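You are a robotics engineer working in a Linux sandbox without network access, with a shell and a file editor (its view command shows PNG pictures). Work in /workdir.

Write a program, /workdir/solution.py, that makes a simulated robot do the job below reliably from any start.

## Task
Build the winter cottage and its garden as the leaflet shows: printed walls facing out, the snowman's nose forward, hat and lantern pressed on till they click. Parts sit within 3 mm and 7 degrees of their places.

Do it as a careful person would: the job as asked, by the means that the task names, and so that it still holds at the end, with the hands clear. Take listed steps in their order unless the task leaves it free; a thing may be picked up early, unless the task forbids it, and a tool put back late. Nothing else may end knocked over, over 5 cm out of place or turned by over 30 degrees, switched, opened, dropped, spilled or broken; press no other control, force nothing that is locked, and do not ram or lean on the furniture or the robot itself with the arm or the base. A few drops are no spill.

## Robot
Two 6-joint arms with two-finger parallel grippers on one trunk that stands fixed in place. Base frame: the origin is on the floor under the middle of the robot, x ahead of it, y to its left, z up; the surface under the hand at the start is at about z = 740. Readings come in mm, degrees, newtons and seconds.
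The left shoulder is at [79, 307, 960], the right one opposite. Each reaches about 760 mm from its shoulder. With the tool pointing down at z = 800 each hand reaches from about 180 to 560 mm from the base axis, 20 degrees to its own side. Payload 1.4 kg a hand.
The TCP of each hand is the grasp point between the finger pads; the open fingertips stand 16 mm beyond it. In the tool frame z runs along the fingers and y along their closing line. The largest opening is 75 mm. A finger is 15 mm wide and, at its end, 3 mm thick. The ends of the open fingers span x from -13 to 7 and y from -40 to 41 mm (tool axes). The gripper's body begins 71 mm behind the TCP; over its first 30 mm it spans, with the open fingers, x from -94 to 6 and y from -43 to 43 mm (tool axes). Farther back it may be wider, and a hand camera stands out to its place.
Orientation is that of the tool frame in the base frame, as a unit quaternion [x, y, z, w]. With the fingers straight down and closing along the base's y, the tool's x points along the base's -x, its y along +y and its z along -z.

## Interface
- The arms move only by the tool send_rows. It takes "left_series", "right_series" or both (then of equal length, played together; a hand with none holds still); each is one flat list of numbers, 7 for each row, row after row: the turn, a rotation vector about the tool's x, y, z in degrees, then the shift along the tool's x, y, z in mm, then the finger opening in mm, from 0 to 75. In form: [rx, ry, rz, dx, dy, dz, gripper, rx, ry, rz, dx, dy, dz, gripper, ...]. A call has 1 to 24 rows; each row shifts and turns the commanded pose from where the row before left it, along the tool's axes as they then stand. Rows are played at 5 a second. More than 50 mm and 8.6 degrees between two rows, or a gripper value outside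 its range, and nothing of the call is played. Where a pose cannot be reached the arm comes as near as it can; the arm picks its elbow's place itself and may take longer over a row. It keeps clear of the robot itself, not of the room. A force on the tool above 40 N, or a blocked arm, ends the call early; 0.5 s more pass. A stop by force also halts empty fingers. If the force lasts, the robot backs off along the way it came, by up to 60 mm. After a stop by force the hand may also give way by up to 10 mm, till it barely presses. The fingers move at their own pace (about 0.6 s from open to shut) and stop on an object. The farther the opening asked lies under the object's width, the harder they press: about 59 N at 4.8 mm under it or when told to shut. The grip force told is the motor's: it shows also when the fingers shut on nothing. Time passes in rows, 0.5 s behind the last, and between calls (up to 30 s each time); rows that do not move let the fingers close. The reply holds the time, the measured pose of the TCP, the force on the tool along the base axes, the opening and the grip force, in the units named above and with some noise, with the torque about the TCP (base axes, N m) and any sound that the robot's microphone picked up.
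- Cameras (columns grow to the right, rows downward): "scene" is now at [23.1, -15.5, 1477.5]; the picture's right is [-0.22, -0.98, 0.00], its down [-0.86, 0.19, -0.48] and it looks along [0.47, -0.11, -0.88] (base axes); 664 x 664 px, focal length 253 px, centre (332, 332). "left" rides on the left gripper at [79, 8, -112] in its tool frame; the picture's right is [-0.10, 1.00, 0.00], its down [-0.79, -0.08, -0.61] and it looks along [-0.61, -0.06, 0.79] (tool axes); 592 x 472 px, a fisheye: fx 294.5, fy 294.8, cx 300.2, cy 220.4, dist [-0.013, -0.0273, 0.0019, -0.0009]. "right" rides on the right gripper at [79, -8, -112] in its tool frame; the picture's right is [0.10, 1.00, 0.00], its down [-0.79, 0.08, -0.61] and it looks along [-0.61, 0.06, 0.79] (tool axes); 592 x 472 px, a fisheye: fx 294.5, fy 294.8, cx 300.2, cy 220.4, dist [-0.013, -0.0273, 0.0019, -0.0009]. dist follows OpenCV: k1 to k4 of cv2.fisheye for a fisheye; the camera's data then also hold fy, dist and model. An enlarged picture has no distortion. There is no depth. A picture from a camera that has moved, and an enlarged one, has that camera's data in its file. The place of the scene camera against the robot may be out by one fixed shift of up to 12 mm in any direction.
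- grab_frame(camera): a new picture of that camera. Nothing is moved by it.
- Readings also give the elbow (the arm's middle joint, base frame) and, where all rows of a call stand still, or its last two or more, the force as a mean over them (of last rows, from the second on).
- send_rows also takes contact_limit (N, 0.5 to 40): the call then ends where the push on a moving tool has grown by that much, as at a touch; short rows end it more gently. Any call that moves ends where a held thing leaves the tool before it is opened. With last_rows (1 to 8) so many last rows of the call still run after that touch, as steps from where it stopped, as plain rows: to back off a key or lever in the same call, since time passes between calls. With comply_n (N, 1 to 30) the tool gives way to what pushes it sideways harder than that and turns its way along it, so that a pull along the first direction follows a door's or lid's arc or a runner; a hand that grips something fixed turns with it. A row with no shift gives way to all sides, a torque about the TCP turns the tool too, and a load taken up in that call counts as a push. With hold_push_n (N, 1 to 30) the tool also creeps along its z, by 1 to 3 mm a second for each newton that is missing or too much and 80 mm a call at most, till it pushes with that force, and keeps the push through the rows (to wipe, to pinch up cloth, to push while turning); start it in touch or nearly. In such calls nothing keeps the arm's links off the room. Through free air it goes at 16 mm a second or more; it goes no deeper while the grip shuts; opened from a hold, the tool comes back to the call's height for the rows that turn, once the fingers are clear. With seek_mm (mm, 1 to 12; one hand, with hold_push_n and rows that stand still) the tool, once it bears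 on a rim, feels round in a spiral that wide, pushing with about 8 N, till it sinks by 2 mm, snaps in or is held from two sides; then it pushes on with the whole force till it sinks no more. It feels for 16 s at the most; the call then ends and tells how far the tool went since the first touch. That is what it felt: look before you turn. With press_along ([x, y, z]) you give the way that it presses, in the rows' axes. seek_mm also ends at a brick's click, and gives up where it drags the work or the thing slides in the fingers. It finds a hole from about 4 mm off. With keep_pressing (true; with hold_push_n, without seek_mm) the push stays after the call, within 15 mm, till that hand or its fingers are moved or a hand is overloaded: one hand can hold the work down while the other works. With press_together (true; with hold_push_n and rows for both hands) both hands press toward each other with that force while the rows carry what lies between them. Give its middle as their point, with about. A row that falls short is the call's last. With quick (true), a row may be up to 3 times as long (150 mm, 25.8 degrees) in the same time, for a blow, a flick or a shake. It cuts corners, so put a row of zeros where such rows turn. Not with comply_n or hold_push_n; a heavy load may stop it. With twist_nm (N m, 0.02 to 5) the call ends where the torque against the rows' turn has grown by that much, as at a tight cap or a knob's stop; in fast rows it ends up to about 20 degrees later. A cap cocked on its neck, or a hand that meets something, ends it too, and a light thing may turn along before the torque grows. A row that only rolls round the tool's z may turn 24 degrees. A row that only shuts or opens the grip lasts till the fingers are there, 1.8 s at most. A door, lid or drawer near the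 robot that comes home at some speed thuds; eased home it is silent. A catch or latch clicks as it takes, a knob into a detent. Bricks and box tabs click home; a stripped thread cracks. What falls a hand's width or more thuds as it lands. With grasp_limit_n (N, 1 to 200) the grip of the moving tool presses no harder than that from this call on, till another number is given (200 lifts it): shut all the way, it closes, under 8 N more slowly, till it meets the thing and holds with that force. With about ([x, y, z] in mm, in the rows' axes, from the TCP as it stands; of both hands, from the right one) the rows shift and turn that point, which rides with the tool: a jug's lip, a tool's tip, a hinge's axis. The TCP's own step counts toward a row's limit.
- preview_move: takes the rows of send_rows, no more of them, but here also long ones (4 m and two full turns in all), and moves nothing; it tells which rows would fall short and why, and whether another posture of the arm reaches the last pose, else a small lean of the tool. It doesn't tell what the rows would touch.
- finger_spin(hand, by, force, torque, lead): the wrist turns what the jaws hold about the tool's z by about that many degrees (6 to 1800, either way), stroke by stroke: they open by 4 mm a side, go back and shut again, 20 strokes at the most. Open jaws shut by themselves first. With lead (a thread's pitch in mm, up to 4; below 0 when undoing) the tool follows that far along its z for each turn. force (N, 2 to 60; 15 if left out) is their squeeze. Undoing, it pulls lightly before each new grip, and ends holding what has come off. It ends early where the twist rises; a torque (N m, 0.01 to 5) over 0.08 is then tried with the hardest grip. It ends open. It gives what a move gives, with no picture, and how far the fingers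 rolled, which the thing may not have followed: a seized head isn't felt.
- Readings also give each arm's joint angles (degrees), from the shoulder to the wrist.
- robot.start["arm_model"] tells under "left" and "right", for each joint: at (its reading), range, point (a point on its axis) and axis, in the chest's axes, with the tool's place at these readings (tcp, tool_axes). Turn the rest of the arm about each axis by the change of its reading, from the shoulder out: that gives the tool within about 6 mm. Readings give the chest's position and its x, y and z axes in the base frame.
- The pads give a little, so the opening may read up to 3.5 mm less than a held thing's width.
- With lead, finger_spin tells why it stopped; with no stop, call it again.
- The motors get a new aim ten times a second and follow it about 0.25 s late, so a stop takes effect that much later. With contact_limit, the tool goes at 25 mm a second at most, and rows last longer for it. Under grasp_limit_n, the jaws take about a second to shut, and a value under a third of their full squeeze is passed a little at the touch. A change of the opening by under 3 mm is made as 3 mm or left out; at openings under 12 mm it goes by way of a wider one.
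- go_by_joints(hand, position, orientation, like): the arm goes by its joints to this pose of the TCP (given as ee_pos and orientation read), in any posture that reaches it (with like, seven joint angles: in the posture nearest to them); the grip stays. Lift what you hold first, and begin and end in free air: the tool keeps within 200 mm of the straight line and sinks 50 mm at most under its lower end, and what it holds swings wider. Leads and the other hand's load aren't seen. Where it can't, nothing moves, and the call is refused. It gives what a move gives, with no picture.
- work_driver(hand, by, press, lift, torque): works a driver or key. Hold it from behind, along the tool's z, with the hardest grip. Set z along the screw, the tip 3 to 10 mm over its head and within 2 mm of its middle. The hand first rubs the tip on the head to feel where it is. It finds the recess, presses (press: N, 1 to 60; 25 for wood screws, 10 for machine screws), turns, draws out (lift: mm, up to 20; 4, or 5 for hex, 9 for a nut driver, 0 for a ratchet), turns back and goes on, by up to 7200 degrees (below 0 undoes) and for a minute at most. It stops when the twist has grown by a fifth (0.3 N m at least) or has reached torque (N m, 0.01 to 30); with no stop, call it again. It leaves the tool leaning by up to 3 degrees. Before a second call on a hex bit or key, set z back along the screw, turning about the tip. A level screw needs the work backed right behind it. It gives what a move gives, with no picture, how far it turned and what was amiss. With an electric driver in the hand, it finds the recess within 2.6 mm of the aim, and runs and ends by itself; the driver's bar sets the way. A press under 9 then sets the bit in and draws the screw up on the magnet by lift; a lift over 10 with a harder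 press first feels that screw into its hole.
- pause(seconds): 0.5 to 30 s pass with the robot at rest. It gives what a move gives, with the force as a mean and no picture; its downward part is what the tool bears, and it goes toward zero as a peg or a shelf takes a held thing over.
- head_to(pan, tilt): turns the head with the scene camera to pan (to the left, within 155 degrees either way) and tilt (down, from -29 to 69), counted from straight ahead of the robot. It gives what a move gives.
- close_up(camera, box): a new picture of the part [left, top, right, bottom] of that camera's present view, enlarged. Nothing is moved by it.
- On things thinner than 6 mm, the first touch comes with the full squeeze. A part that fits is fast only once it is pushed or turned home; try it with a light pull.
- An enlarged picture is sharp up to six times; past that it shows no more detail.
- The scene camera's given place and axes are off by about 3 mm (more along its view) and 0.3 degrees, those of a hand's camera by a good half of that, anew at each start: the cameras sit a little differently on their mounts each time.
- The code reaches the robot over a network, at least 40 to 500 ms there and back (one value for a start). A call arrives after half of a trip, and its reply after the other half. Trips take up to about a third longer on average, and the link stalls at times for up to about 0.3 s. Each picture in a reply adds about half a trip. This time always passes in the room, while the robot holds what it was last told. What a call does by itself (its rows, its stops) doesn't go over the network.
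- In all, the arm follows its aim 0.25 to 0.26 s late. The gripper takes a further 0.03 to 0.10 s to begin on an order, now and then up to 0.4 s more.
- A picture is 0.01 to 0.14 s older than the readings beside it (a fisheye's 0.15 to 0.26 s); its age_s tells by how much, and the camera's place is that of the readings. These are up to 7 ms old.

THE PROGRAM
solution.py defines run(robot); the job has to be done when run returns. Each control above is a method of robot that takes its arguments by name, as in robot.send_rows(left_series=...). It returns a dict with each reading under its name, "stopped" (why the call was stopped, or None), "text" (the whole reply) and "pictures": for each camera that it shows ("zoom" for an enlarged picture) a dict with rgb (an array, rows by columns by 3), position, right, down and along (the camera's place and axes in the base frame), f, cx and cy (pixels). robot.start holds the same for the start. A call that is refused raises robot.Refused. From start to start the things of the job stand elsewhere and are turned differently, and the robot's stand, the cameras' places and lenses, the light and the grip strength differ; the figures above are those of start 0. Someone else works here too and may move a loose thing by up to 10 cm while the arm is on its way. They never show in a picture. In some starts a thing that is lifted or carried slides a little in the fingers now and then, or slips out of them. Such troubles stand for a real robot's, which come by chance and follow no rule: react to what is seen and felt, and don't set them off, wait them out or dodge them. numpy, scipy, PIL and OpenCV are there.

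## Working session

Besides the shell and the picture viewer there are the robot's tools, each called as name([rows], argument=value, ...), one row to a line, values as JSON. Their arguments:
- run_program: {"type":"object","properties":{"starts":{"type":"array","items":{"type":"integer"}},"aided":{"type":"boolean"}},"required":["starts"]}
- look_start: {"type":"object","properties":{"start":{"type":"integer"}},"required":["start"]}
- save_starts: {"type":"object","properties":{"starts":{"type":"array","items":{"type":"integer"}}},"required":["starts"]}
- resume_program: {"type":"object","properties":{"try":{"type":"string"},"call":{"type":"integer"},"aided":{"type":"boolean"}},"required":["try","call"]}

Start 0 reads:
t: 0.0
left_ee_pos: [294.6, 411.5, 977.6]
left_orientation: [-0.001, 1.0, 0.008, -0.007]
left_contact_force: [1.2, -0.2, 0.5]
left_torque: [0.03, 0.01, -0.06]
left_width: 74.9
left_grip_force: 0.0
left_joint angles: [-21.2, 6.4, 0.0, 98.4, 75.5, 91.1, -21.0]
left_elbow: [105.8, 318.1, 1221.9]
right_ee_pos: [330.7, -219.4, 983.7]
right_orientation: [0.0, 1.0, -0.003, 0.005]
right_contact_force: [-0.3, 0.1, -0.5]
right_torque: [-0.03, -0.03, 0.01]
right_width: 74.9
right_grip_force: 0.0
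right_joint angles: [14.6, 11.0, 0.0, 91.4, 77.0, 90.5, 14.7]
right_elbow: [127.9, -281.9, 1218.9]
chest position: [0.1, -0.1, 959.9]
chest axes: [[1.0, -0.0002, 0.0], [0.0002, 1.0, 0.0], [0.0, 0.0, 1.0]]
head pan, tilt: [-12.7, 61.4]
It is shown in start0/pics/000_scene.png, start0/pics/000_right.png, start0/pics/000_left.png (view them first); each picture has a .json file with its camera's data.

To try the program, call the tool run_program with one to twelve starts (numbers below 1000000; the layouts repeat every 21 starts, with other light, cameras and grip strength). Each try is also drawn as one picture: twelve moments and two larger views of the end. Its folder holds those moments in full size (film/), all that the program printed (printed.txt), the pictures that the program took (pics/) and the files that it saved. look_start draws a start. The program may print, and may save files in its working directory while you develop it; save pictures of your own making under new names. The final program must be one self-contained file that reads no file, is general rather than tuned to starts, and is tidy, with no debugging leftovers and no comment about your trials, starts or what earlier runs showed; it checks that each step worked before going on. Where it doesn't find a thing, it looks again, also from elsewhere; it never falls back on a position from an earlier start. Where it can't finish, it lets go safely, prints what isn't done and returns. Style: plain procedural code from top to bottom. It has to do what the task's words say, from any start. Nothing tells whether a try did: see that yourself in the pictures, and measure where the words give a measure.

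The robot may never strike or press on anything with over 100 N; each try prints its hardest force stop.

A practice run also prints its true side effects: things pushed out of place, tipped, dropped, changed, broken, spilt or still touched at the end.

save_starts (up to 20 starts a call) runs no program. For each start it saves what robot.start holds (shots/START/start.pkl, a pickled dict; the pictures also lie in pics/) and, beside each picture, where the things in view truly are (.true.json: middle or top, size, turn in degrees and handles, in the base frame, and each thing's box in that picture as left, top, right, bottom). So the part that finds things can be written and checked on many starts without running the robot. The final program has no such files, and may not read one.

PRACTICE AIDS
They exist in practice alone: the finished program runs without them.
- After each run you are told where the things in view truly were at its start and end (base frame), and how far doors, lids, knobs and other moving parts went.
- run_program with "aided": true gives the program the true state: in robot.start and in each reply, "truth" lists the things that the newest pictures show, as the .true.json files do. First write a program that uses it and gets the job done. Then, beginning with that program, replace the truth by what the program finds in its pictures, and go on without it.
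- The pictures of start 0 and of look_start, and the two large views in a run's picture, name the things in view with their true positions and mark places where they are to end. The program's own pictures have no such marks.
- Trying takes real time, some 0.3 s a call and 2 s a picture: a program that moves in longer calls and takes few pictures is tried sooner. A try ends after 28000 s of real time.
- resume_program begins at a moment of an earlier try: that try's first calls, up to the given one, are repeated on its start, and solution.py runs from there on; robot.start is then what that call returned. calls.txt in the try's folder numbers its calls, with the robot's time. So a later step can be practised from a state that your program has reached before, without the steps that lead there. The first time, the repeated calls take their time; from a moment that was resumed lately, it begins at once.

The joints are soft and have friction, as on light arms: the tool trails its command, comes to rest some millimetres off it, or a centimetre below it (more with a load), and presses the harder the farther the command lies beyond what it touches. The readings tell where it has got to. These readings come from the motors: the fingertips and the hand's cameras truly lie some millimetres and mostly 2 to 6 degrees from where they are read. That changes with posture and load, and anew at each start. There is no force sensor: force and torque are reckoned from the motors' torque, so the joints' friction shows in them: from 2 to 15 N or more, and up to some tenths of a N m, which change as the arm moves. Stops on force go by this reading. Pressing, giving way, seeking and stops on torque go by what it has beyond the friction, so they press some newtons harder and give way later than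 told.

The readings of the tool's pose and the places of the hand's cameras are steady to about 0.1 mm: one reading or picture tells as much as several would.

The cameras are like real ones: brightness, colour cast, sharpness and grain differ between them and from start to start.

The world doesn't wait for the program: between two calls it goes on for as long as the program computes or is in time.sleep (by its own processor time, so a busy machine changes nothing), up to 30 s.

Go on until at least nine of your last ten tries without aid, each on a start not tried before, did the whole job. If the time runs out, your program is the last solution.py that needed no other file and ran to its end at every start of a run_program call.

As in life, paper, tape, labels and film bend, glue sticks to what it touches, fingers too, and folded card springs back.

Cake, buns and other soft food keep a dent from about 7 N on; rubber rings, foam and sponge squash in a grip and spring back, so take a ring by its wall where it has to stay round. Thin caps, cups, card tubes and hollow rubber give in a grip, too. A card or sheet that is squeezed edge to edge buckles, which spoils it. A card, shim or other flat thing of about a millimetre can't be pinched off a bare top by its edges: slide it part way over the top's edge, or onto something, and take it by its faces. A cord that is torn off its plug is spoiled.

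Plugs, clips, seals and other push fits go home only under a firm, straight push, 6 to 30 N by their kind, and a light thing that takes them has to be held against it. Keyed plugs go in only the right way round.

```bash
cd /workdir; ls -laR . | head -50; nproc; free -g; python3 -c "import cv2, numpy, scipy; print(cv2.__version__, numpy.__version__, scipy.__version__)"; python3 --version
```

```text
.:
total 16
drwxr-xr-x  4 agent agent 4096 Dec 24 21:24 .
drwxr-xr-x 22 root  root  4096 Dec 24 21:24 ..
drwxr-xr-x  2 agent agent 4096 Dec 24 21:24 pics
drwxr-xr-x  3 agent agent 4096 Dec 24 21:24 start0

./pics:
total 8
drwxr-xr-x 2 agent agent 4096 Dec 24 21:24 .
drwxr-xr-x 4 agent agent 4096 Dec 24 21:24 ..

./start0:
total 12
drwxr-xr-x 3 agent agent 4096 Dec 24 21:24 .
drwxr-xr-x 4 agent agent 4096 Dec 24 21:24 ..
drwxr-xr-x 2 agent agent 4096 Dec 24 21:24 pics

./start0/pics:
total 1380
drwxr-xr-x 2 agent agent   4096 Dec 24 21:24 .
drwxr-xr-x 3 agent agent   4096 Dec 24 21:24 ..
-rw-r--r-- 1 agent agent    273 Jan  1  1970 000_left.json
-rw-r--r-- 1 agent agent 396941 Jan  1  1970 000_left.png
-rw-r--r-- 1 agent agent    274 Jan  1  1970 000_right.json
-rw-r--r-- 1 agent agent 415553 Jan  1  1970 000_right.png
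-rw-r--r-- 1 agent agent    195 Jan  1  1970 000_scene.json
-rw-r--r-- 1 agent agent 577207 Jan  1  1970 000_scene.png
2
               total        used        free      shared  buff/cache   available
Mem:               3           0           3           0           0           3
Swap:              0           0           0
4.12.0 2.3.5 1.16.1
Python 3.13.15
```

View /workdir/start0/pics/000_scene.png

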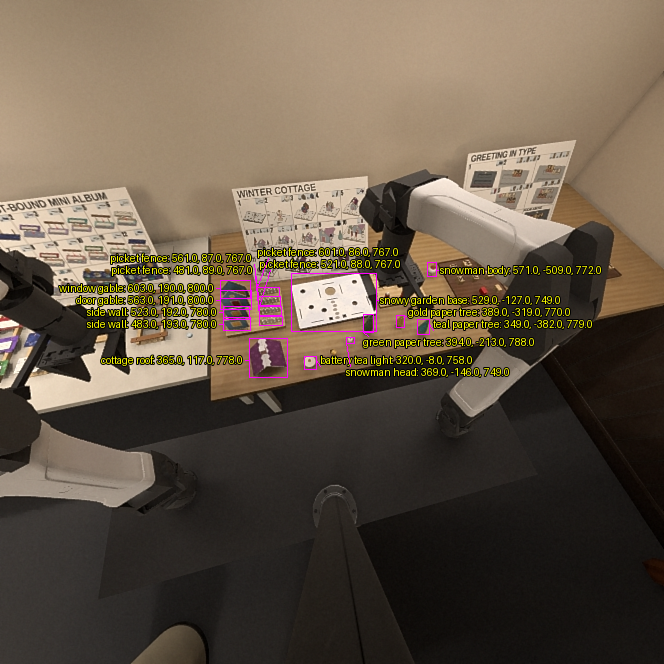

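View /workdir/start0/pics/000_right.png

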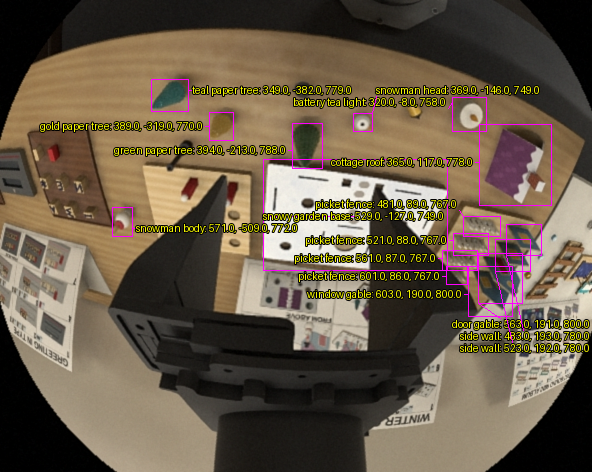

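View /workdir/start0/pics/000_left.png

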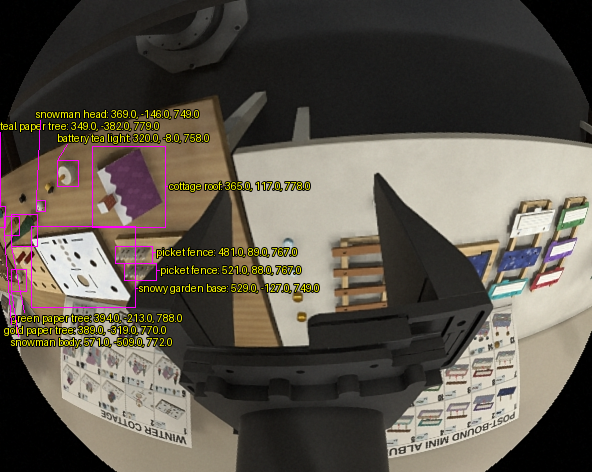

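save_starts(starts=[0,1,2,3,4,5,6,7,8,9,10,11,12,13,14,15,16,17,18,19])

```text
shots/0: start.pkl, pics/000_scene.true.json, pics/000_right.true.json, pics/000_left.true.json
shots/1: start.pkl, pics/000_scene.true.json, pics/000_right.true.json, pics/000_left.true.json
shots/2: start.pkl, pics/000_scene.true.json, pics/000_right.true.json, pics/000_left.true.json
shots/3: start.pkl, pics/000_scene.true.json, pics/000_right.true.json, pics/000_left.true.json
shots/4: start.pkl, pics/000_scene.true.json, pics/000_right.true.json, pics/000_left.true.json
shots/5: start.pkl, pics/000_scene.true.json, pics/000_right.true.json, pics/000_left.true.json
shots/6: start.pkl, pics/000_scene.true.json, pics/000_right.true.json, pics/000_left.true.json
shots/7: start.pkl, pics/000_scene.true.json, pics/000_right.true.json, pics/000_left.true.json
shots/8: start.pkl, pics/000_scene.true.json, pics/000_right.true.json, pics/000_left.true.json
shots/9: start.pkl, pics/000_scene.true.json, pics/000_right.true.json, pics/000_left.true.json
shots/10: start.pkl, pics/000_scene.true.json, pics/000_right.true.json, pics/000_left.true.json
shots/11: start.pkl, pics/000_scene.true.json, pics/000_right.true.json, pics/000_left.true.json
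shots/12: start.pkl, pics/000_scene.true.json, pics/000_right.true.json, pics/000_left.true.json
shots/13: start.pkl, pics/000_scene.true.json, pics/000_right.true.json, pics/000_left.true.json
shots/14: start.pkl, pics/000_scene.true.json, pics/000_right.true.json, pics/000_left.true.json
shots/15: start.pkl, pics/000_scene.true.json, pics/000_right.true.json, pics/000_left.true.json
shots/16: start.pkl, pics/000_scene.true.json, pics/000_right.true.json, pics/000_left.true.json
shots/17: start.pkl, pics/000_scene.true.json, pics/000_right.true.json, pics/000_left.true.json
shots/18: start.pkl, pics/000_scene.true.json, pics/000_right.true.json, pics/000_left.true.json
shots/19: start.pkl, pics/000_scene.true.json, pics/000_right.true.json, pics/000_left.true.json
```

```bash
cd /workdir; cat start0/pics/*.json; ls shots/0 shots/0/pics; cat shots/0/pics/000_scene.true.json
```

```text
{"position": [217.4, 417.3, 1091.4], "right": [0.0948, 0.9954, 0.0145], "down": [0.795, -0.0845, 0.6007], "along": [0.5992, -0.0454, -0.7994], "f": 294.5, "cx": 300.2, "cy": 220.4, "fy": 294.8, "dist": [-0.013, -0.0273, 0.0019, -0.0009], "model": "fisheye", "age_s": 0.233}{"position": [250.6, -226.6, 1095.9], "right": [-0.0977, 0.9952, -0.0071], "down": [0.7799, 0.081, 0.6205], "along": [0.6182, 0.0552, -0.7842], "f": 294.5, "cx": 300.2, "cy": 220.4, "fy": 294.8, "dist": [-0.013, -0.0273, 0.0019, -0.0009], "model": "fisheye", "age_s": 0.183}{"position": [23.1, -15.5, 1477.5], "right": [-0.2194, -0.9756, 0.0], "down": [-0.8563, 0.1925, -0.4792], "along": [0.4675, -0.1051, -0.8777], "f": 252.7, "cx": 332.0, "cy": 332.0, "age_s": 0.03}shots/0:
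pics
start.pkl

shots/0/pics:
000_left.json
000_left.png
000_left.true.json
000_right.json
000_right.png
000_right.true.json
000_scene.json
000_scene.png
000_scene.true.json
{"time_s": 0.0, "things": [{"name": "snowy garden base", "centre": [529.0, -127.0, 749.0], "size": [260.0, 180.0, 18.0], "yaw": -89.0, "tilt": 0, "foot_top_z": [740.0, 758.0], "box": [291, 273, 376, 331]}, {"name": "door gable", "centre": [563.0, 191.0, 800.0], "size": [80.0, 3.0, 108.0], "yaw": -91.0, "tilt": 0, "foot_top_z": [746.0, 854.0], "box": [220, 290, 251, 309]}, {"name": "window gable", "centre": [603.0, 190.0, 800.0], "size": [80.0, 3.0, 108.0], "yaw": -91.0, "tilt": 0, "foot_top_z": [746.0, 854.0], "box": [220, 280, 250, 298]}, {"name": "side wall", "centre": [483.0, 193.0, 780.0], "size": [65.0, 3.0, 66.0], "yaw": -91.0, "tilt": 0, "foot_top_z": [746.0, 813.0], "box": [223, 317, 250, 330]}, {"name": "side wall", "centre": [523.0, 192.0, 780.0], "size": [65.0, 3.0, 66.0], "yaw": -91.0, "tilt": 0, "foot_top_z": [746.0, 813.0], "box": [223, 306, 249, 319]}, {"name": "picket fence", "centre": [481.0, 89.0, 767.0], "size": [68.0, 3.0, 40.0], "yaw": -91.0, "tilt": 0, "foot_top_z": [746.0, 787.0], "box": [259, 316, 282, 325]}, {"name": "picket fence", "centre": [521.0, 88.0, 767.0], "size": [68.0, 3.0, 40.0], "yaw": -91.0, "tilt": 0, "foot_top_z": [746.0, 787.0], "box": [259, 306, 281, 315]}, {"name": "picket fence", "centre": [561.0, 87.0, 767.0], "size": [68.0, 3.0, 40.0], "yaw": -91.0, "tilt": 0, "foot_top_z": [746.0, 787.0], "box": [258, 296, 280, 305]}, {"name": "picket fence", "centre": [601.0, 86.0, 767.0], "size": [68.0, 3.0, 40.0], "yaw": -91.0, "tilt": 0, "foot_top_z": [746.0, 787.0], "box": [257, 287, 279, 296]}, {"name": "cottage roof", "centre": [365.0, 117.0, 778.0], "size": [102.0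, 92.0, 75.0], "yaw": 95.0, "tilt": 0, "foot_top_z": [740.0, 815.0], "box": [249, 338, 287, 377]}, {"name": "battery tea light", "centre": [320.0, -8.0, 758.0], "size": [36.0, 36.0, 36.0], "yaw": -101.0, "tilt": 0, "foot_top_z": [740.0, 776.0], "box": [304, 356, 316, 369]}, {"name": "green paper tree", "centre": [394.0, -213.0, 788.0], "size": [32.0, 32.0, 97.0], "yaw": -12.0, "tilt": 0, "foot_top_z": [740.0, 837.0], "box": [363, 314, 373, 332]}, {"name": "teal paper tree", "centre": [349.0, -382.0, 779.0], "size": [28.0, 28.0, 79.0], "yaw": 179.0, "tilt": 0, "foot_top_z": [740.0, 819.0], "box": [417, 319, 429, 334]}, {"name": "gold paper tree", "centre": [389.0, -319.0, 770.0], "size": [24.0, 24.0, 61.0], "yaw": 101.0, "tilt": 0, "foot_top_z": [740.0, 801.0], "box": [396, 315, 404, 327]}, {"name": "snowman body", "centre": [571.0, -509.0, 772.0], "size": [29.0, 29.0, 64.0], "yaw": -165.0, "tilt": 0, "foot_top_z": [740.0, 803.0], "box": [427, 262, 436, 276]}, {"name": "snowman head", "centre": [369.0, -146.0, 749.0], "size": [22.0, 28.0, 17.0], "yaw": 153.0, "tilt": 0, "foot_top_z": [740.0, 757.0], "box": [346, 337, 354, 343]}]}
```

```bash
cd /workdir; python3 -c "
import pickle,json
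s=pickle.load(open('shots/0/start.pkl','rb'))
for k,v in s.items():
    if k=='pictures':
        for c,p in v.items(): print(c,{a:(b if a!='rgb' else b.shape) for a,b in p.items()})
    else: print(k,v)
print()
names=set()
for i in range(20):
  for c in ['scene','left','right']:
    t=json.load(open(f'shots/{i}/pics/000_{c}.true.json'))
    for th in t['things']:
        names.add(th['name'])
        for k in th: names.add('key:'+k)
print(sorted(names))
"

```

```text
stopped None
text t: 0.0
left_ee_pos: [294.6, 411.5, 977.6]
left_orientation: [-0.001, 1.0, 0.008, -0.007]
left_contact_force: [1.2, -0.2, 0.5]
left_torque: [0.03, 0.01, -0.06]
left_width: 74.9
left_grip_force: 0.0
left_joint angles: [-21.2, 6.4, 0.0, 98.4, 75.5, 91.1, -21.0]
left_elbow: [105.8, 318.1, 1221.9]
right_ee_pos: [330.7, -219.4, 983.7]
right_orientation: [0.0, 1.0, -0.003, 0.005]
right_contact_force: [-0.3, 0.1, -0.5]
right_torque: [-0.03, -0.03, 0.01]
right_width: 74.9
right_grip_force: 0.0
right_joint angles: [14.6, 11.0, 0.0, 91.4, 77.0, 90.5, 14.7]
right_elbow: [127.9, -281.9, 1218.9]
chest position: [0.1, -0.1, 959.9]
chest axes: [[1.0, -0.0002, 0.0], [0.0002, 1.0, 0.0], [0.0, 0.0, 1.0]]
head pan, tilt: [-12.7, 61.4]
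t 0.0
left_ee_pos [294.6, 411.5, 977.6]
left_orientation [-0.001, 1.0, 0.008, -0.007]
left_contact_force [1.2, -0.2, 0.5]
left_torque [0.03, 0.01, -0.06]
left_width 74.9
left_grip_force 0.0
left_joint angles [-21.2, 6.4, 0.0, 98.4, 75.5, 91.1, -21.0]
left_elbow [105.8, 318.1, 1221.9]
right_ee_pos [330.7, -219.4, 983.7]
right_orientation [0.0, 1.0, -0.003, 0.005]
right_contact_force [-0.3, 0.1, -0.5]
right_torque [-0.03, -0.03, 0.01]
right_width 74.9
right_grip_force 0.0
right_joint angles [14.6, 11.0, 0.0, 91.4, 77.0, 90.5, 14.7]
right_elbow [127.9, -281.9, 1218.9]
chest position [0.1, -0.1, 959.9]
chest axes [[1.0, -0.0002, 0.0], [0.0002, 1.0, 0.0], [0.0, 0.0, 1.0]]
head pan, tilt [-12.7, 61.4]
scene {'position': array([  23.1,  -15.5, 1477.5]), 'right': array([-0.2194, -0.9756,  0.    ]), 'down': array([-0.8563,  0.1925, -0.4792]), 'along': array([ 0.4675, -0.1051, -0.8777]), 'f': 252.7, 'cx': 332.0, 'cy': 332.0, 'age_s': 0.03, 'rgb': (664, 664, 3)}
right {'position': array([ 250.6, -226.6, 1095.9]), 'right': array([-0.0977,  0.9952, -0.0071]), 'down': array([0.7799, 0.081 , 0.6205]), 'along': array([ 0.6182,  0.0552, -0.7842]), 'f': 294.5, 'cx': 300.2, 'cy': 220.4, 'fy': 294.8, 'dist': array([-0.013 , -0.0273,  0.0019, -0.0009]), 'model': 'fisheye', 'age_s': 0.183, 'rgb': (472, 592, 3)}
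left {'position': array([ 217.4,  417.3, 1091.4]), 'right': array([0.0948, 0.9954, 0.0145]), 'down': array([ 0.795 , -0.0845,  0.6007]), 'along': array([ 0.5992, -0.0454, -0.7994]), 'f': 294.5, 'cx': 300.2, 'cy': 220.4, 'fy': 294.8, 'dist': array([-0.013 , -0.0273,  0.0019, -0.0009]), 'model': 'fisheye', 'age_s': 0.233, 'rgb': (472, 592, 3)}
arm_model {'left': {'at': [-21.18, 6.45, 0.0, 98.43, 75.52, 91.11, -21.04], 'range': [[-148.0, 173.0], [-88.0, 118.0], [0.0, 0.0], [2.0, 175.0], [-88.0, 88.0], [2.0, 178.0], [-118.0, 118.0]], 'point': [[60.0, 300.0, -40.9], [78.7, 307.2, 0.0], [78.7, 307.2, 0.0], [106.3, 317.9, 262.3], [341.5, 409.0, 257.4], [377.8, 423.1, 183.2], [340.5, 409.4, 148.1]], 'axis': [[0.0, 0.0, -1.0], [-0.3612, 0.9325, 0.0], [0.0, 0.0, 0.0], [-0.3612, 0.9325, 0.0], [-0.3612, 0.9325, 0.0], [0.9325, 0.3612, -0.0068], [0.0134, -0.0156, 0.9998]], 'slides': [False, False, False, False, False, False, False], 'tcp': [294.8, 411.3, 17.7], 'tool_axes': [[-0.9999, -0.0024, 0.0133], [-0.0022, 0.9999, 0.0156], [-0.0134, 0.0156, -0.9998]]}, 'right': {'at': [14.64, 11.05, 0.0, 91.42, 77.03, 90.5, 14.66], 'range': [[-148.0, 173.0], [-88.0, 118.0], [0.0, 0.0], [2.0, 175.0], [-88.0, 88.0], [2.0, 178.0], [-118.0, 118.0]], 'point': [[60.0, -300.0, -40.9], [79.3, -294.9, 0.0], [79.3, -294.9, 0.0], [128.3, -282.1, 259.1], [372.3, -218.4, 264.8], [411.1, -208.3, 191.1], [373.3, -218.5, 155.5]], 'axis': [[0.0, 0.0, 1.0], [-0.2528, 0.9675, 0.0], [0.0, 0.0, 0.0], [-0.2528, 0.9675, 0.0], [-0.2528, 0.9675, 0.0], [-0.9675, -0.2528, -0.0088], [0.0107, -0.0063, -0.9999]], 'slides': [False, False, False, False, False, False, False], 'tcp': [330.7, -219.3, 24.0], 'tool_axes': [[-0.9999, 0.0003, -0.0107], [0.0004, 1.0, -0.0063], [0.0107, -0.0063, -0.9999]]}}

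['battery tea light', 'cottage roof', 'door gable', 'gold paper tree', 'green paper tree', 'key:box', 'key:centre', 'key:foot_top_z', 'key:name', 'key:size', 'key:tilt', 'key:yaw', 'lamp post', 'picket fence', 'side wall', 'snowman body', 'snowman head', 'snowy garden base', 'teal paper tree', 'window gable']
```

```bash
cd /workdir; cat > solution.py <<'EOF'
import numpy as np
def run(robot):
    r = robot.close_up(camera="scene", box=[225,170,375,290])
    print(r["text"])
    print({k:(v if k!='rgb' else v.shape) for k,v in r["pictures"]["zoom"].items()})
    r = robot.close_up(camera="scene", box=[230,172,305,247])
    r = robot.close_up(camera="scene", box=[295,172,370,247])
    r = robot.close_up(camera="scene", box=[210,260,320,380])
    r = robot.close_up(camera="scene", box=[280,260,390,380])
    r = robot.close_up(camera="scene", box=[340,240,450,350])
    print(r.keys())
    print(r.get('truth'))
EOF
```

```text
(no output)
```

run_program(starts=[0], aided=true)

```text
start 0: the program ran to its end; ended at 1 s after 6 calls; force stops 0; side effects: none; picture: runs/002_start0/film.png
truly, at the start (base frame, mm): snowy garden base middle [529.0, -127.0, 749.0], turned -89.0 degrees; door gable middle [563.0, 191.0, 800.0], turned -91.0 degrees; window gable middle [603.0, 190.0, 800.0], turned -91.0 degrees; side wall middle [483.0, 193.0, 780.0], turned -91.0 degrees; side wall middle [523.0, 192.0, 780.0], turned -91.0 degrees; picket fence middle [481.0, 89.0, 767.0], turned -91.0 degrees; picket fence middle [521.0, 88.0, 767.0], turned -91.0 degrees; picket fence middle [561.0, 87.0, 767.0], turned -91.0 degrees; picket fence middle [601.0, 86.0, 767.0], turned -91.0 degrees; cottage roof middle [365.0, 117.0, 778.0], turned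 95.0 degrees; battery tea light middle [320.0, -8.0, 758.0], turned -101.0 degrees; green paper tree middle [394.0, -213.0, 788.0], turned -12.0 degrees; teal paper tree middle [349.0, -382.0, 779.0], turned 179.0 degrees; gold paper tree middle [389.0, -319.0, 770.0], turned 101.0 degrees; snowman body middle [571.0, -509.0, 772.0], turned -165.0 degrees; snowman head middle [369.0, -146.0, 749.0], turned 153.0 degrees
truly, at the end (base frame, mm): snowy garden base middle [529.0, -127.0, 749.0], turned -89.0 degrees; door gable middle [563.0, 191.0, 800.0], turned -91.0 degrees; window gable middle [603.0, 190.0, 800.0], turned -91.0 degrees; side wall middle [483.0, 193.0, 780.0], turned -91.0 degrees; side wall middle [523.0, 192.0, 780.0], turned -91.0 degrees; picket fence middle [481.0, 89.0, 767.0], turned -91.0 degrees; picket fence middle [521.0, 88.0, 767.0], turned -91.0 degrees; picket fence middle [561.0, 87.0, 767.0], turned -91.0 degrees; picket fence middle [601.0, 86.0, 767.0], turned -91.0 degrees; cottage roof middle [365.0, 117.0, 778.0], turned 95.0 degrees; battery tea light middle [320.0, -8.0, 758.0], turned -101.0 degrees; green paper tree middle [394.0, -213.0, 788.0], turned -12.0 degrees; teal paper tree middle [349.0, -382.0, 779.0], turned 179.0 degrees; gold paper tree middle [389.0, -319.0, 770.0], turned 101.0 degrees; snowman body middle [571.0, -509.0, 772.0], turned -165.0 degrees; snowman head middle [369.0, -146.0, 749.0], turned 153.0 degrees
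': array([ 0.4675, -0.105 , -0.8777]), 'f': 1118.6, 'cx': 473.7, 'cy': 783.5, 'age_s': 0.05, 'rgb': (664, 664, 3)}
dict_keys(['stopped', 'text', '6.04 times; it has an f, cx and cy of its own', 'truth', 'pictures'])
[{'name': 'snowy garden base', 'centre': [529.0, -127.0, 749.0], 'size': [260.0, 180.0, 18.0], 'yaw': -89.0, 'tilt': 0, 'foot_top_z': [740.0, 758.0]}, {'name': 'door gable', 'centre': [563.0, 191.0, 800.0], 'size': [80.0, 3.0, 108.0], 'yaw': -91.0, 'tilt': 0, 'foot_top_z': [746.0, 854.0]}, {'name': 'window gable', 'centre': [603.0, 190.0, 800.0], 'size': [80.0, 3.0, 108.0], 'yaw': -91.0, 'tilt': 0, 'foot_top_z': [746.0, 854.0]}, {'name': 'side wall', 'centre': [483.0, 193.0, 780.0], 'size': [65.0, 3.0, 66.0], 'yaw': -91.0, 'tilt': 0, 'foot_top_z': [746.0, 813.0]}, {'name': 'side wall', 'centre': [523.0, 192.0, 780.0], 'size': [65.0, 3.0, 66.0], 'yaw': -91.0, 'tilt': 0, 'foot_top_z': [746.0, 813.0]}, {'name': 'picket fence', 'centre': [481.0, 89.0, 767.0], 'size': [68.0, 3.0, 40.0], 'yaw': -91.0, 'tilt': 0, 'foot_top_z': [746.0, 787.0]}, {'name': 'picket fence', 'centre': [521.0, 88.0, 767.0], 'size': [68.0, 3.0, 40.0], 'yaw': -91.0, 'tilt': 0, 'foot_top_z': [746.0, 787.0]}, {'name': 'picket fence', 'centre': [561.0, 87.0, 767.0], 'size': [68.0, 3.0, 40.0], 'yaw': -91.0, 'tilt': 0, 'foot_top_z': [746.0, 787.0]}, {'name': 'picket fence', 'centre': [601.0, 86.0, 767.0], 'size': [68.0, 3.0, 40.0], 'yaw': -91.0, 'tilt': 0, 'foot_top_z': [746.0, 787.0]}, {'name': 'cottage roof', 'centre': [365.0, 117.0, 778.0], 'size': [102.0, 92.0, 75.0], 'yaw': 95.0, 'tilt': 0, 'foot_top_z': [740.0, 815.0]}, {'name': 'battery tea light', 'centre': [320.0, -8.0, 758.0], 'size': [36.0, 36.0, 36.0], 'yaw': -101.0, 'tilt': 0, 'foot_top_z': [740.0, 776.0]}, {'name': 'green paper tree',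 'centre': [394.0, -213.0, 788.0], 'size': [32.0, 32.0, 97.0], 'yaw': -12.0, 'tilt': 0, 'foot_top_z': [740.0, 837.0]}, {'name': 'teal paper tree', 'centre': [349.0, -382.0, 779.0], 'size': [28.0, 28.0, 79.0], 'yaw': 179.0, 'tilt': 0, 'foot_top_z': [740.0, 819.0]}, {'name': 'gold paper tree', 'centre': [389.0, -319.0, 770.0], 'size': [24.0, 24.0, 61.0], 'yaw': 101.0, 'tilt': 0, 'foot_top_z': [740.0, 801.0]}, {'name': 'snowman body', 'centre': [571.0, -509.0, 772.0], 'size': [29.0, 29.0, 64.0], 'yaw': -165.0, 'tilt': 0, 'foot_top_z': [740.0, 803.0]}, {'name': 'snowman head', 'centre': [369.0, -146.0, 749.0], 'size': [22.0, 28.0, 17.0], 'yaw': 153.0, 'tilt': 0, 'foot_top_z': [740.0, 757.0]}]
```

```bash
cd /workdir; ls -R runs/002_start0; cat runs/002_start0/calls.txt; head -c 1500 runs/002_start0/printed.txt
```

```text
runs/002_start0:
calls.txt
film
film.png
pics
printed.txt
solution.py

runs/002_start0/film:
00_0s.png
01_0s.png
02_0s.png
03_0s.png
04_0s.png
05_0s.png
06_1s.png
07_1s.png
08_1s.png
09_1s.png
10_1s.png
11_1s.png

runs/002_start0/pics:
000_left.json
000_left.png
000_right.json
000_right.png
000_scene.json
000_scene.png
001_zoom.json
001_zoom.png
002_zoom.json
002_zoom.png
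003_zoom.json
003_zoom.png
004_zoom.json
004_zoom.png
005_zoom.json
005_zoom.png
006_zoom.json
006_zoom.png
1 0.1 s close_up
2 0.3 s close_up
3 0.6 s close_up
4 0.8 s close_up
5 1.0 s close_up
6 1.3 s close_up
4.43 times; it has an f, cx and cy of its own
{'position': array([  23.1,  -15.5, 1477.5]), 'right': array([-0.2192, -0.9757,  0.    ]), 'down': array([-0.8564,  0.1924, -0.4792]), 'along': array([ 0.4675, -0.105 , -0.8777]), 'f': 1118.6, 'cx': 473.7, 'cy': 783.5, 'age_s': 0.05, 'rgb': (664, 664, 3)}
dict_keys(['stopped', 'text', '6.04 times; it has an f, cx and cy of its own', 'truth', 'pictures'])
[{'name': 'snowy garden base', 'centre': [529.0, -127.0, 749.0], 'size': [260.0, 180.0, 18.0], 'yaw': -89.0, 'tilt': 0, 'foot_top_z': [740.0, 758.0]}, {'name': 'door gable', 'centre': [563.0, 191.0, 800.0], 'size': [80.0, 3.0, 108.0], 'yaw': -91.0, 'tilt': 0, 'foot_top_z': [746.0, 854.0]}, {'name': 'window gable', 'centre': [603.0, 190.0, 800.0], 'size': [80.0, 3.0, 108.0], 'yaw': -91.0, 'tilt': 0, 'foot_top_z': [746.0, 854.0]}, {'name': 'side wall', 'centre': [483.0, 193.0, 780.0], 'size': [65.0, 3.0, 66.0], 'yaw': -91.0, 'tilt': 0, 'foot_top_z': [746.0, 813.0]}, {'name': 'side wall', 'centre': [523.0, 192.0, 780.0], 'size': [65.0, 3.0, 66.0], 'yaw': -91.0, 'tilt': 0, 'foot_top_z': [746.0, 813.0]}, {'name': 'picket fence', 'centre': [481.0, 89.0, 767.0], 'size': [68.0, 3.0, 40.0], 'yaw': -91.0, 'tilt': 0, 'foot_top_z': [746.0, 787.0]}, {'name': 'picket fence', 'centre': [521.0, 88.0, 767.0], 'size': [68.0, 3.0, 40.0], 'yaw': -91.0, 'tilt': 0, 'foot_top_z': [746.0, 787.0]}, {'name': 'picket fence', 'centre': [561.0, 87.0, 767.0], 'size': [68.0, 3.0, 40.0], 'yaw': -91.0, 'tilt': 0,
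```

View /workdir/runs/002_start0/pics/001_zoom.png

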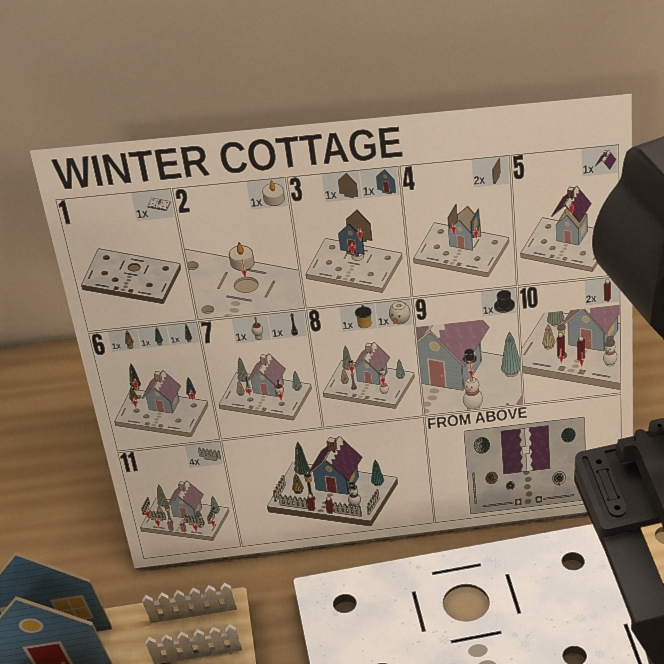

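View /workdir/runs/002_start0/pics/002_zoom.png

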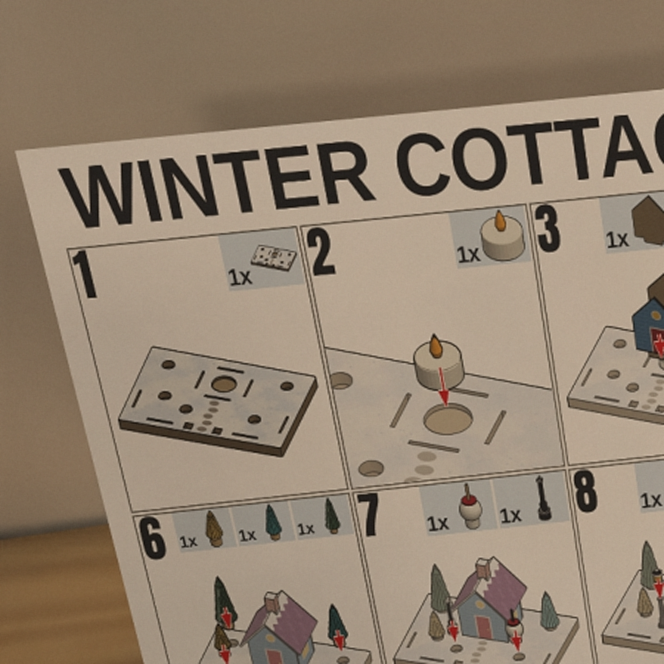

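View /workdir/runs/002_start0/pics/003_zoom.png

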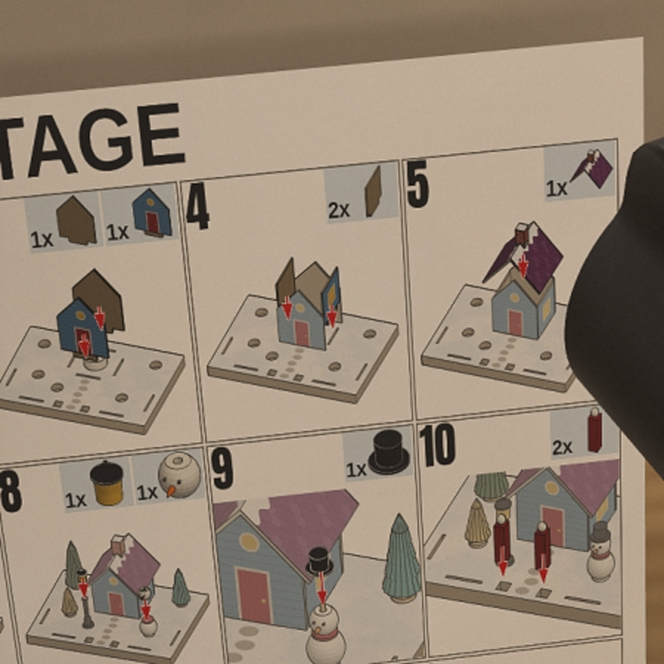

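View /workdir/runs/002_start0/film.png

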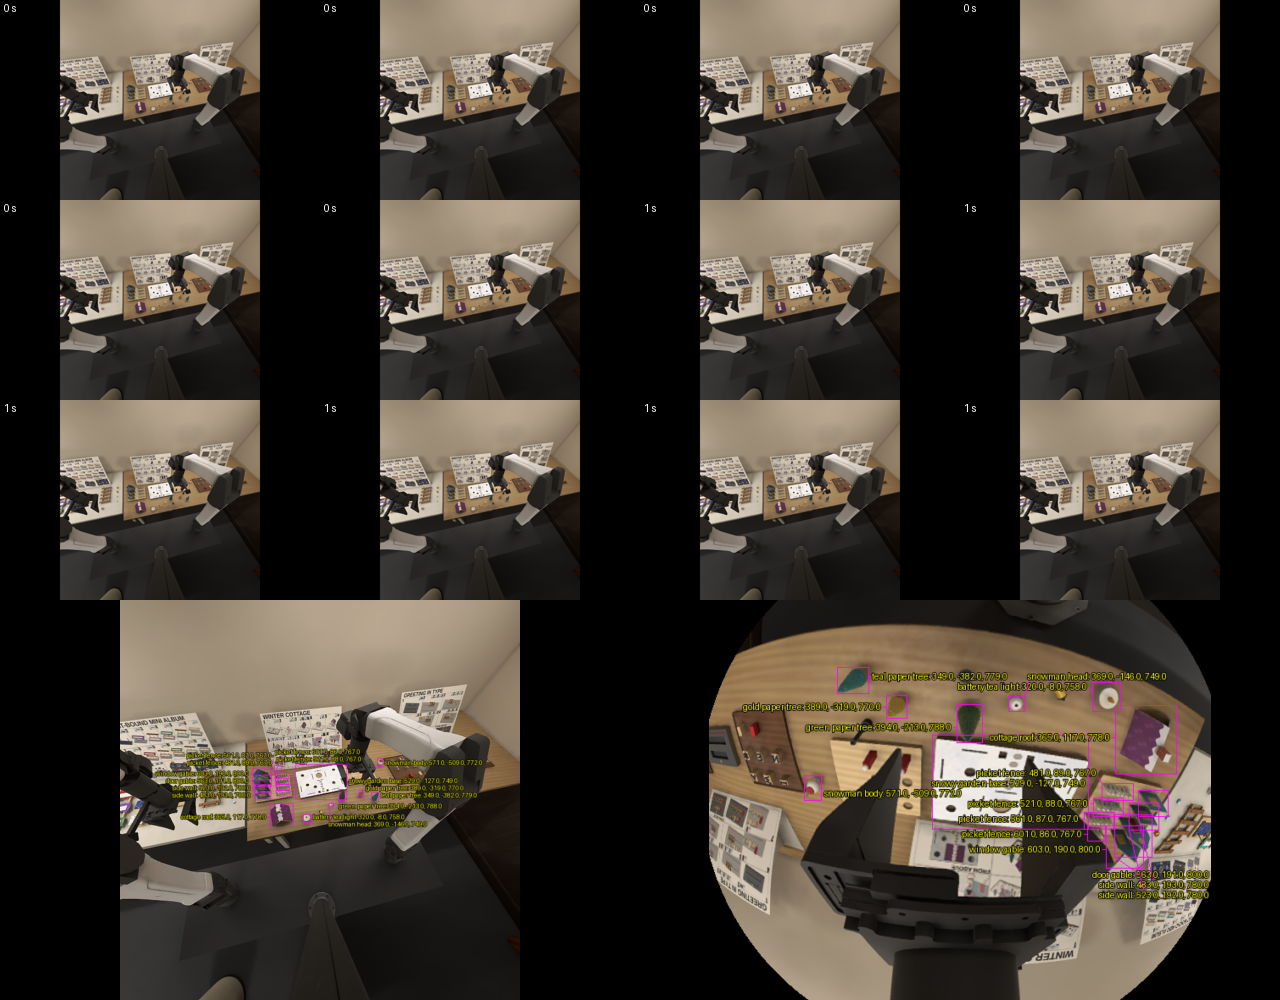

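View /workdir/runs/002_start0/pics/004_zoom.png

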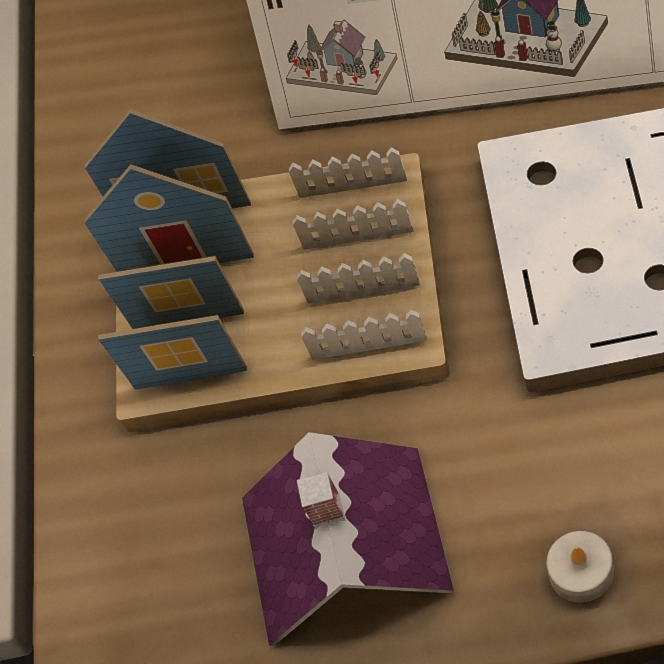

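View /workdir/runs/002_start0/pics/005_zoom.png

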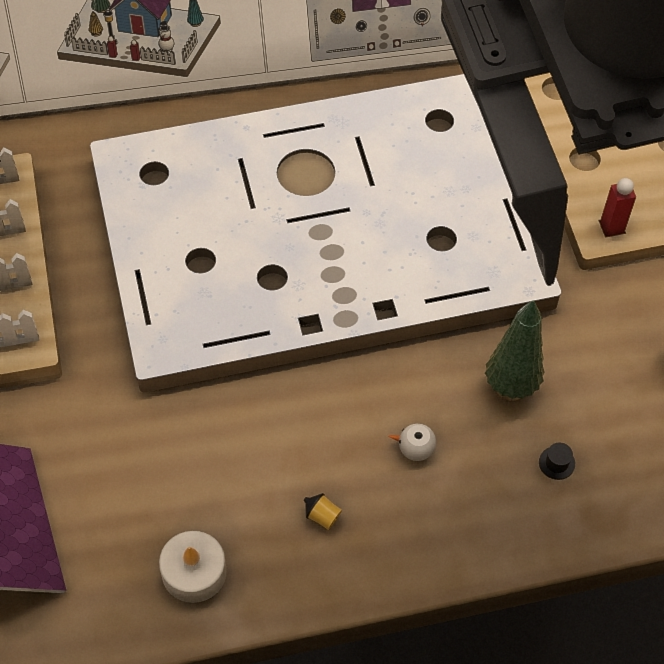

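```bash
cd /workdir; python3 -c "
import json,pickle
for i in range(20):
  d={}
  for c in ['scene','left','right']:
    t=json.load(open(f'shots/{i}/pics/000_{c}.true.json'))
    for th in t['things']:
        d[(th['name'],tuple(th['centre']))]=th
  s=pickle.load(open(f'shots/{i}/start.pkl','rb'))
  out=[]
  seen=set()
  for (n,c),th in d.items():
    if n in seen: continue
    seen.add(n)
    if n in('window gable',): continue
    out.append('%s %d,%d/%d'%(n.replace('snowy garden ','').replace(' paper tree','').replace('snowman ','').replace('battery ','').replace('cottage ','').replace('picket ','').replace(' gable','').replace('side ','').replace(' light','').replace(' post',''),c[0],c[1],th['yaw']))
  b=[th for th in d.values() if 'base' in th['name']][0]
  print(i,b['foot_top_z'][0],s['chest position'][2],'; '.join(out))
"

```

```text
0 740.0 959.9 base 529,-127/-89; door 563,191/-91; wall 483,193/-91; fence 481,89/-91; roof 365,117/95; tea 320,-8/-101; green 394,-213/-12; teal 349,-382/179; gold 389,-319/101; body 571,-509/-165; head 369,-146/153
1 740.0 960.1 base 503,-128/-87; door 568,189/-89; wall 488,188/-89; fence 489,84/-89; roof 381,185/125; tea 346,5/-36; green 655,-512/-41; teal 663,-372/60; gold 444,-515/63; body 655,-264/173; head 367,-106/-27
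2 740.0 960.0 base 436,-49/-95; door 456,260/-87; wall 376,255/-87; fence 382,151/-87; roof 259,193/-86; tea 248,28/-26; green 291,-320/-99; teal 304,-235/-44; body 309,-401/-17; head 280,-138/177; lamp 508,-304/-142
3 740.0 960.0 base 396,-67/-97; door 463,265/-85; wall 383,258/-85; fence 392,154/-85; roof 251,168/-99; tea 223,-159/-81; green 654,-246/-159; teal 597,-476/110; gold 388,-434/168; body 582,-237/9; head 238,1/-95
4 740.0 960.0 base 370,-60/-90; door 455,272/-92; wall 376,275/-92; fence 372,171/-92; roof 232,149/-81; tea 266,292/-69; green 236,-373/-154; teal 501,-462/179; gold 532,-319/-9; body 508,-36/-48; head 228,-173/86
5 740.0 960.0 base 442,-62/-92; door 530,253/-100; wall 452,266/-100; fence 434,164/-100; roof 332,156/-78; tea 363,258/-21; green 553,-461/92; teal 550,-315/-90; gold 624,-358/-139; body 360,-351/-154; head 300,32/-21
6 740.0 959.9 base 530,119/3; door 579,398/-95; wall 499,405/-95; fence 490,301/-95; roof 360,315/-97; tea 321,-50/-132; green 627,-24/143; teal 565,-35/-124; gold 393,-215/81; body 337,137/143; head 408,-154/-124
7 740.0 959.9 base 368,-23/-93; door 442,301/-98; wall 363,312/-98; fence 349,209/-98; roof 219,223/-64; tea 190,113/-1; green 198,-282/138; teal 502,-103/121; gold 275,-295/-4; body 507,-432/-106; head 220,-223/74
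8 740.0 960.1 base 453,-69/-98; door 502,267/-92; wall 422,269/-92; fence 419,165/-92; roof 269,182/-98; tea 280,-51/91; green 500,-257/-91; teal 280,-379/113; gold 604,-338/-33; body 561,-467/-115; head 241,-258/-7
9 740.0 960.0 base 490,-67/-89; door 517,263/-87; wall 437,258/-87; fence 443,154/-87; roof 312,247/22; tea 313,55/103; green 347,-266/134; teal 342,-185/-93; gold 604,-296/-110; body 679,-373/-16; head 318,-42/-162
10 740.0 960.3 base 370,-60/-90; door 432,262/-92; wall 352,266/-92; fence 348,162/-92; roof 223,216/3; tea 218,92/-95; green 498,-92/-55; teal 577,-372/-124; gold 201,-234/105; body 372,-461/102; head 289,115/142
11 740.0 960.0 base 499,-114/-85; door 541,226/-89; wall 461,225/-89; fence 462,121/-89; roof 357,184/-54; tea 356,-203/-56; green 603,-487/81; teal 261,-239/88; gold 492,-512/159; body 623,-321/96; head 362,-365/28
12 740.0 959.9 base 475,-145/-87; door 523,171/-89; wall 443,170/-89; fence 445,66/-89; roof 327,119/-118; tea 271,-36/167; green 612,-340/-116; teal 365,-347/107; gold 309,-276/-118; body 713,-483/-114; head 612,-200/154
13 740.0 960.1 base 470,-60/-90; door 518,258/-90; wall 438,258/-90; fence 438,154/-90; roof 301,184/-18; tea 330,13/-85; green 594,-191/3; teal 693,-326/136; gold 320,-208/3; body 712,-447/-165; head 358,-353/156
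14 740.0 960.0 base 520,-110/-90; door 592,200/-91; wall 512,201/-91; fence 511,97/-91; roof 405,135/-106; tea 352,-49/-152; green 638,-484/-162; teal 340,-201/171; gold 691,-415/-135; body 455,-428/177; head 360,-138/61
15 740.0 959.9 base 489,-45/-92; door 511,255/-88; wall 431,253/-88; fence 434,149/-88; roof 332,194/-66; tea 296,-11/107; green 346,-323/42; teal 360,-245/-71; gold 563,-472/128; body 675,-349/51; head 267,49/136
16 740.0 959.9 base 438,4/-91; door 522,303/-91; wall 442,305/-91; fence 440,201/-91; roof 323,234/-118; tea 285,-152/-152; green 271,-224/-51; teal 550,-265/-90; gold 665,-260/-63; body 331,-225/-135; head 343,-317/57
17 740.0 960.0 base 497,-57/-94; door 546,263/-94; wall 466,269/-94; fence 458,165/-94; roof 333,142/-87; tea 312,244/131; green 635,-456/63; teal 683,-304/13; gold 367,-413/-18; body 352,-191/-147; head 303,-84/-112
18 740.0 959.9 base 454,-72/-94; door 468,275/-91; wall 388,277/-91; fence 386,173/-91; roof 262,119/-87; tea 309,216/29; green 284,-229/-148; teal 268,-310/178; gold 575,-327/-95; body 444,-455/-169; head 232,-391/-77
19 740.0 960.0 base 418,-12/-89; door 485,322/-92; wall 405,325/-92; fence 401,221/-92; roof 288,293/122; tea 269,99/117; green 237,-231/170; teal 612,-196/80; gold 217,-119/28; body 630,-318/118; head 217,46/2
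```

```bash
cd /workdir; python3 -c "
import json,pickle,numpy as np,cv2
def proj(p,X):
    d=np.array(X)-p['position']
    return np.array([p['cx']+p['f']*(d@p['right'])/(d@p['along']),p['cy']+p['f']*(d@p['down'])/(d@p['along'])])
ims=[]
for i in range(20):
  s=pickle.load(open(f'shots/{i}/start.pkl','rb'))
  p=s['pictures']['scene']
  W,H=500,330
  src=np.float32([proj(p,[800,500,745]),proj(p,[800,-620,745]),proj(p,[100,-620,745]),proj(p,[100,500,745])])
  M=cv2.getPerspectiveTransform(src,np.float32([[0,0],[W,0],[W,H],[0,H]]))
  im=cv2.warpPerspective(p['rgb'][...,::-1].copy(),M,(W,H),flags=cv2.INTER_CUBIC)
  cv2.putText(im,str(i),(5,20),0,0.7,(0,255,0),2)
  ims.append(im)
cv2.imwrite('pics/ov1.png',np.vstack([np.hstack(ims[k*3:k*3+3]) for k in range(4)]))
cv2.imwrite('pics/ov2.png',np.vstack([np.hstack((ims+[ims[0]])[12+k*3:12+k*3+3]) for k in range(3)]))
"

```

```text
(no output)
```

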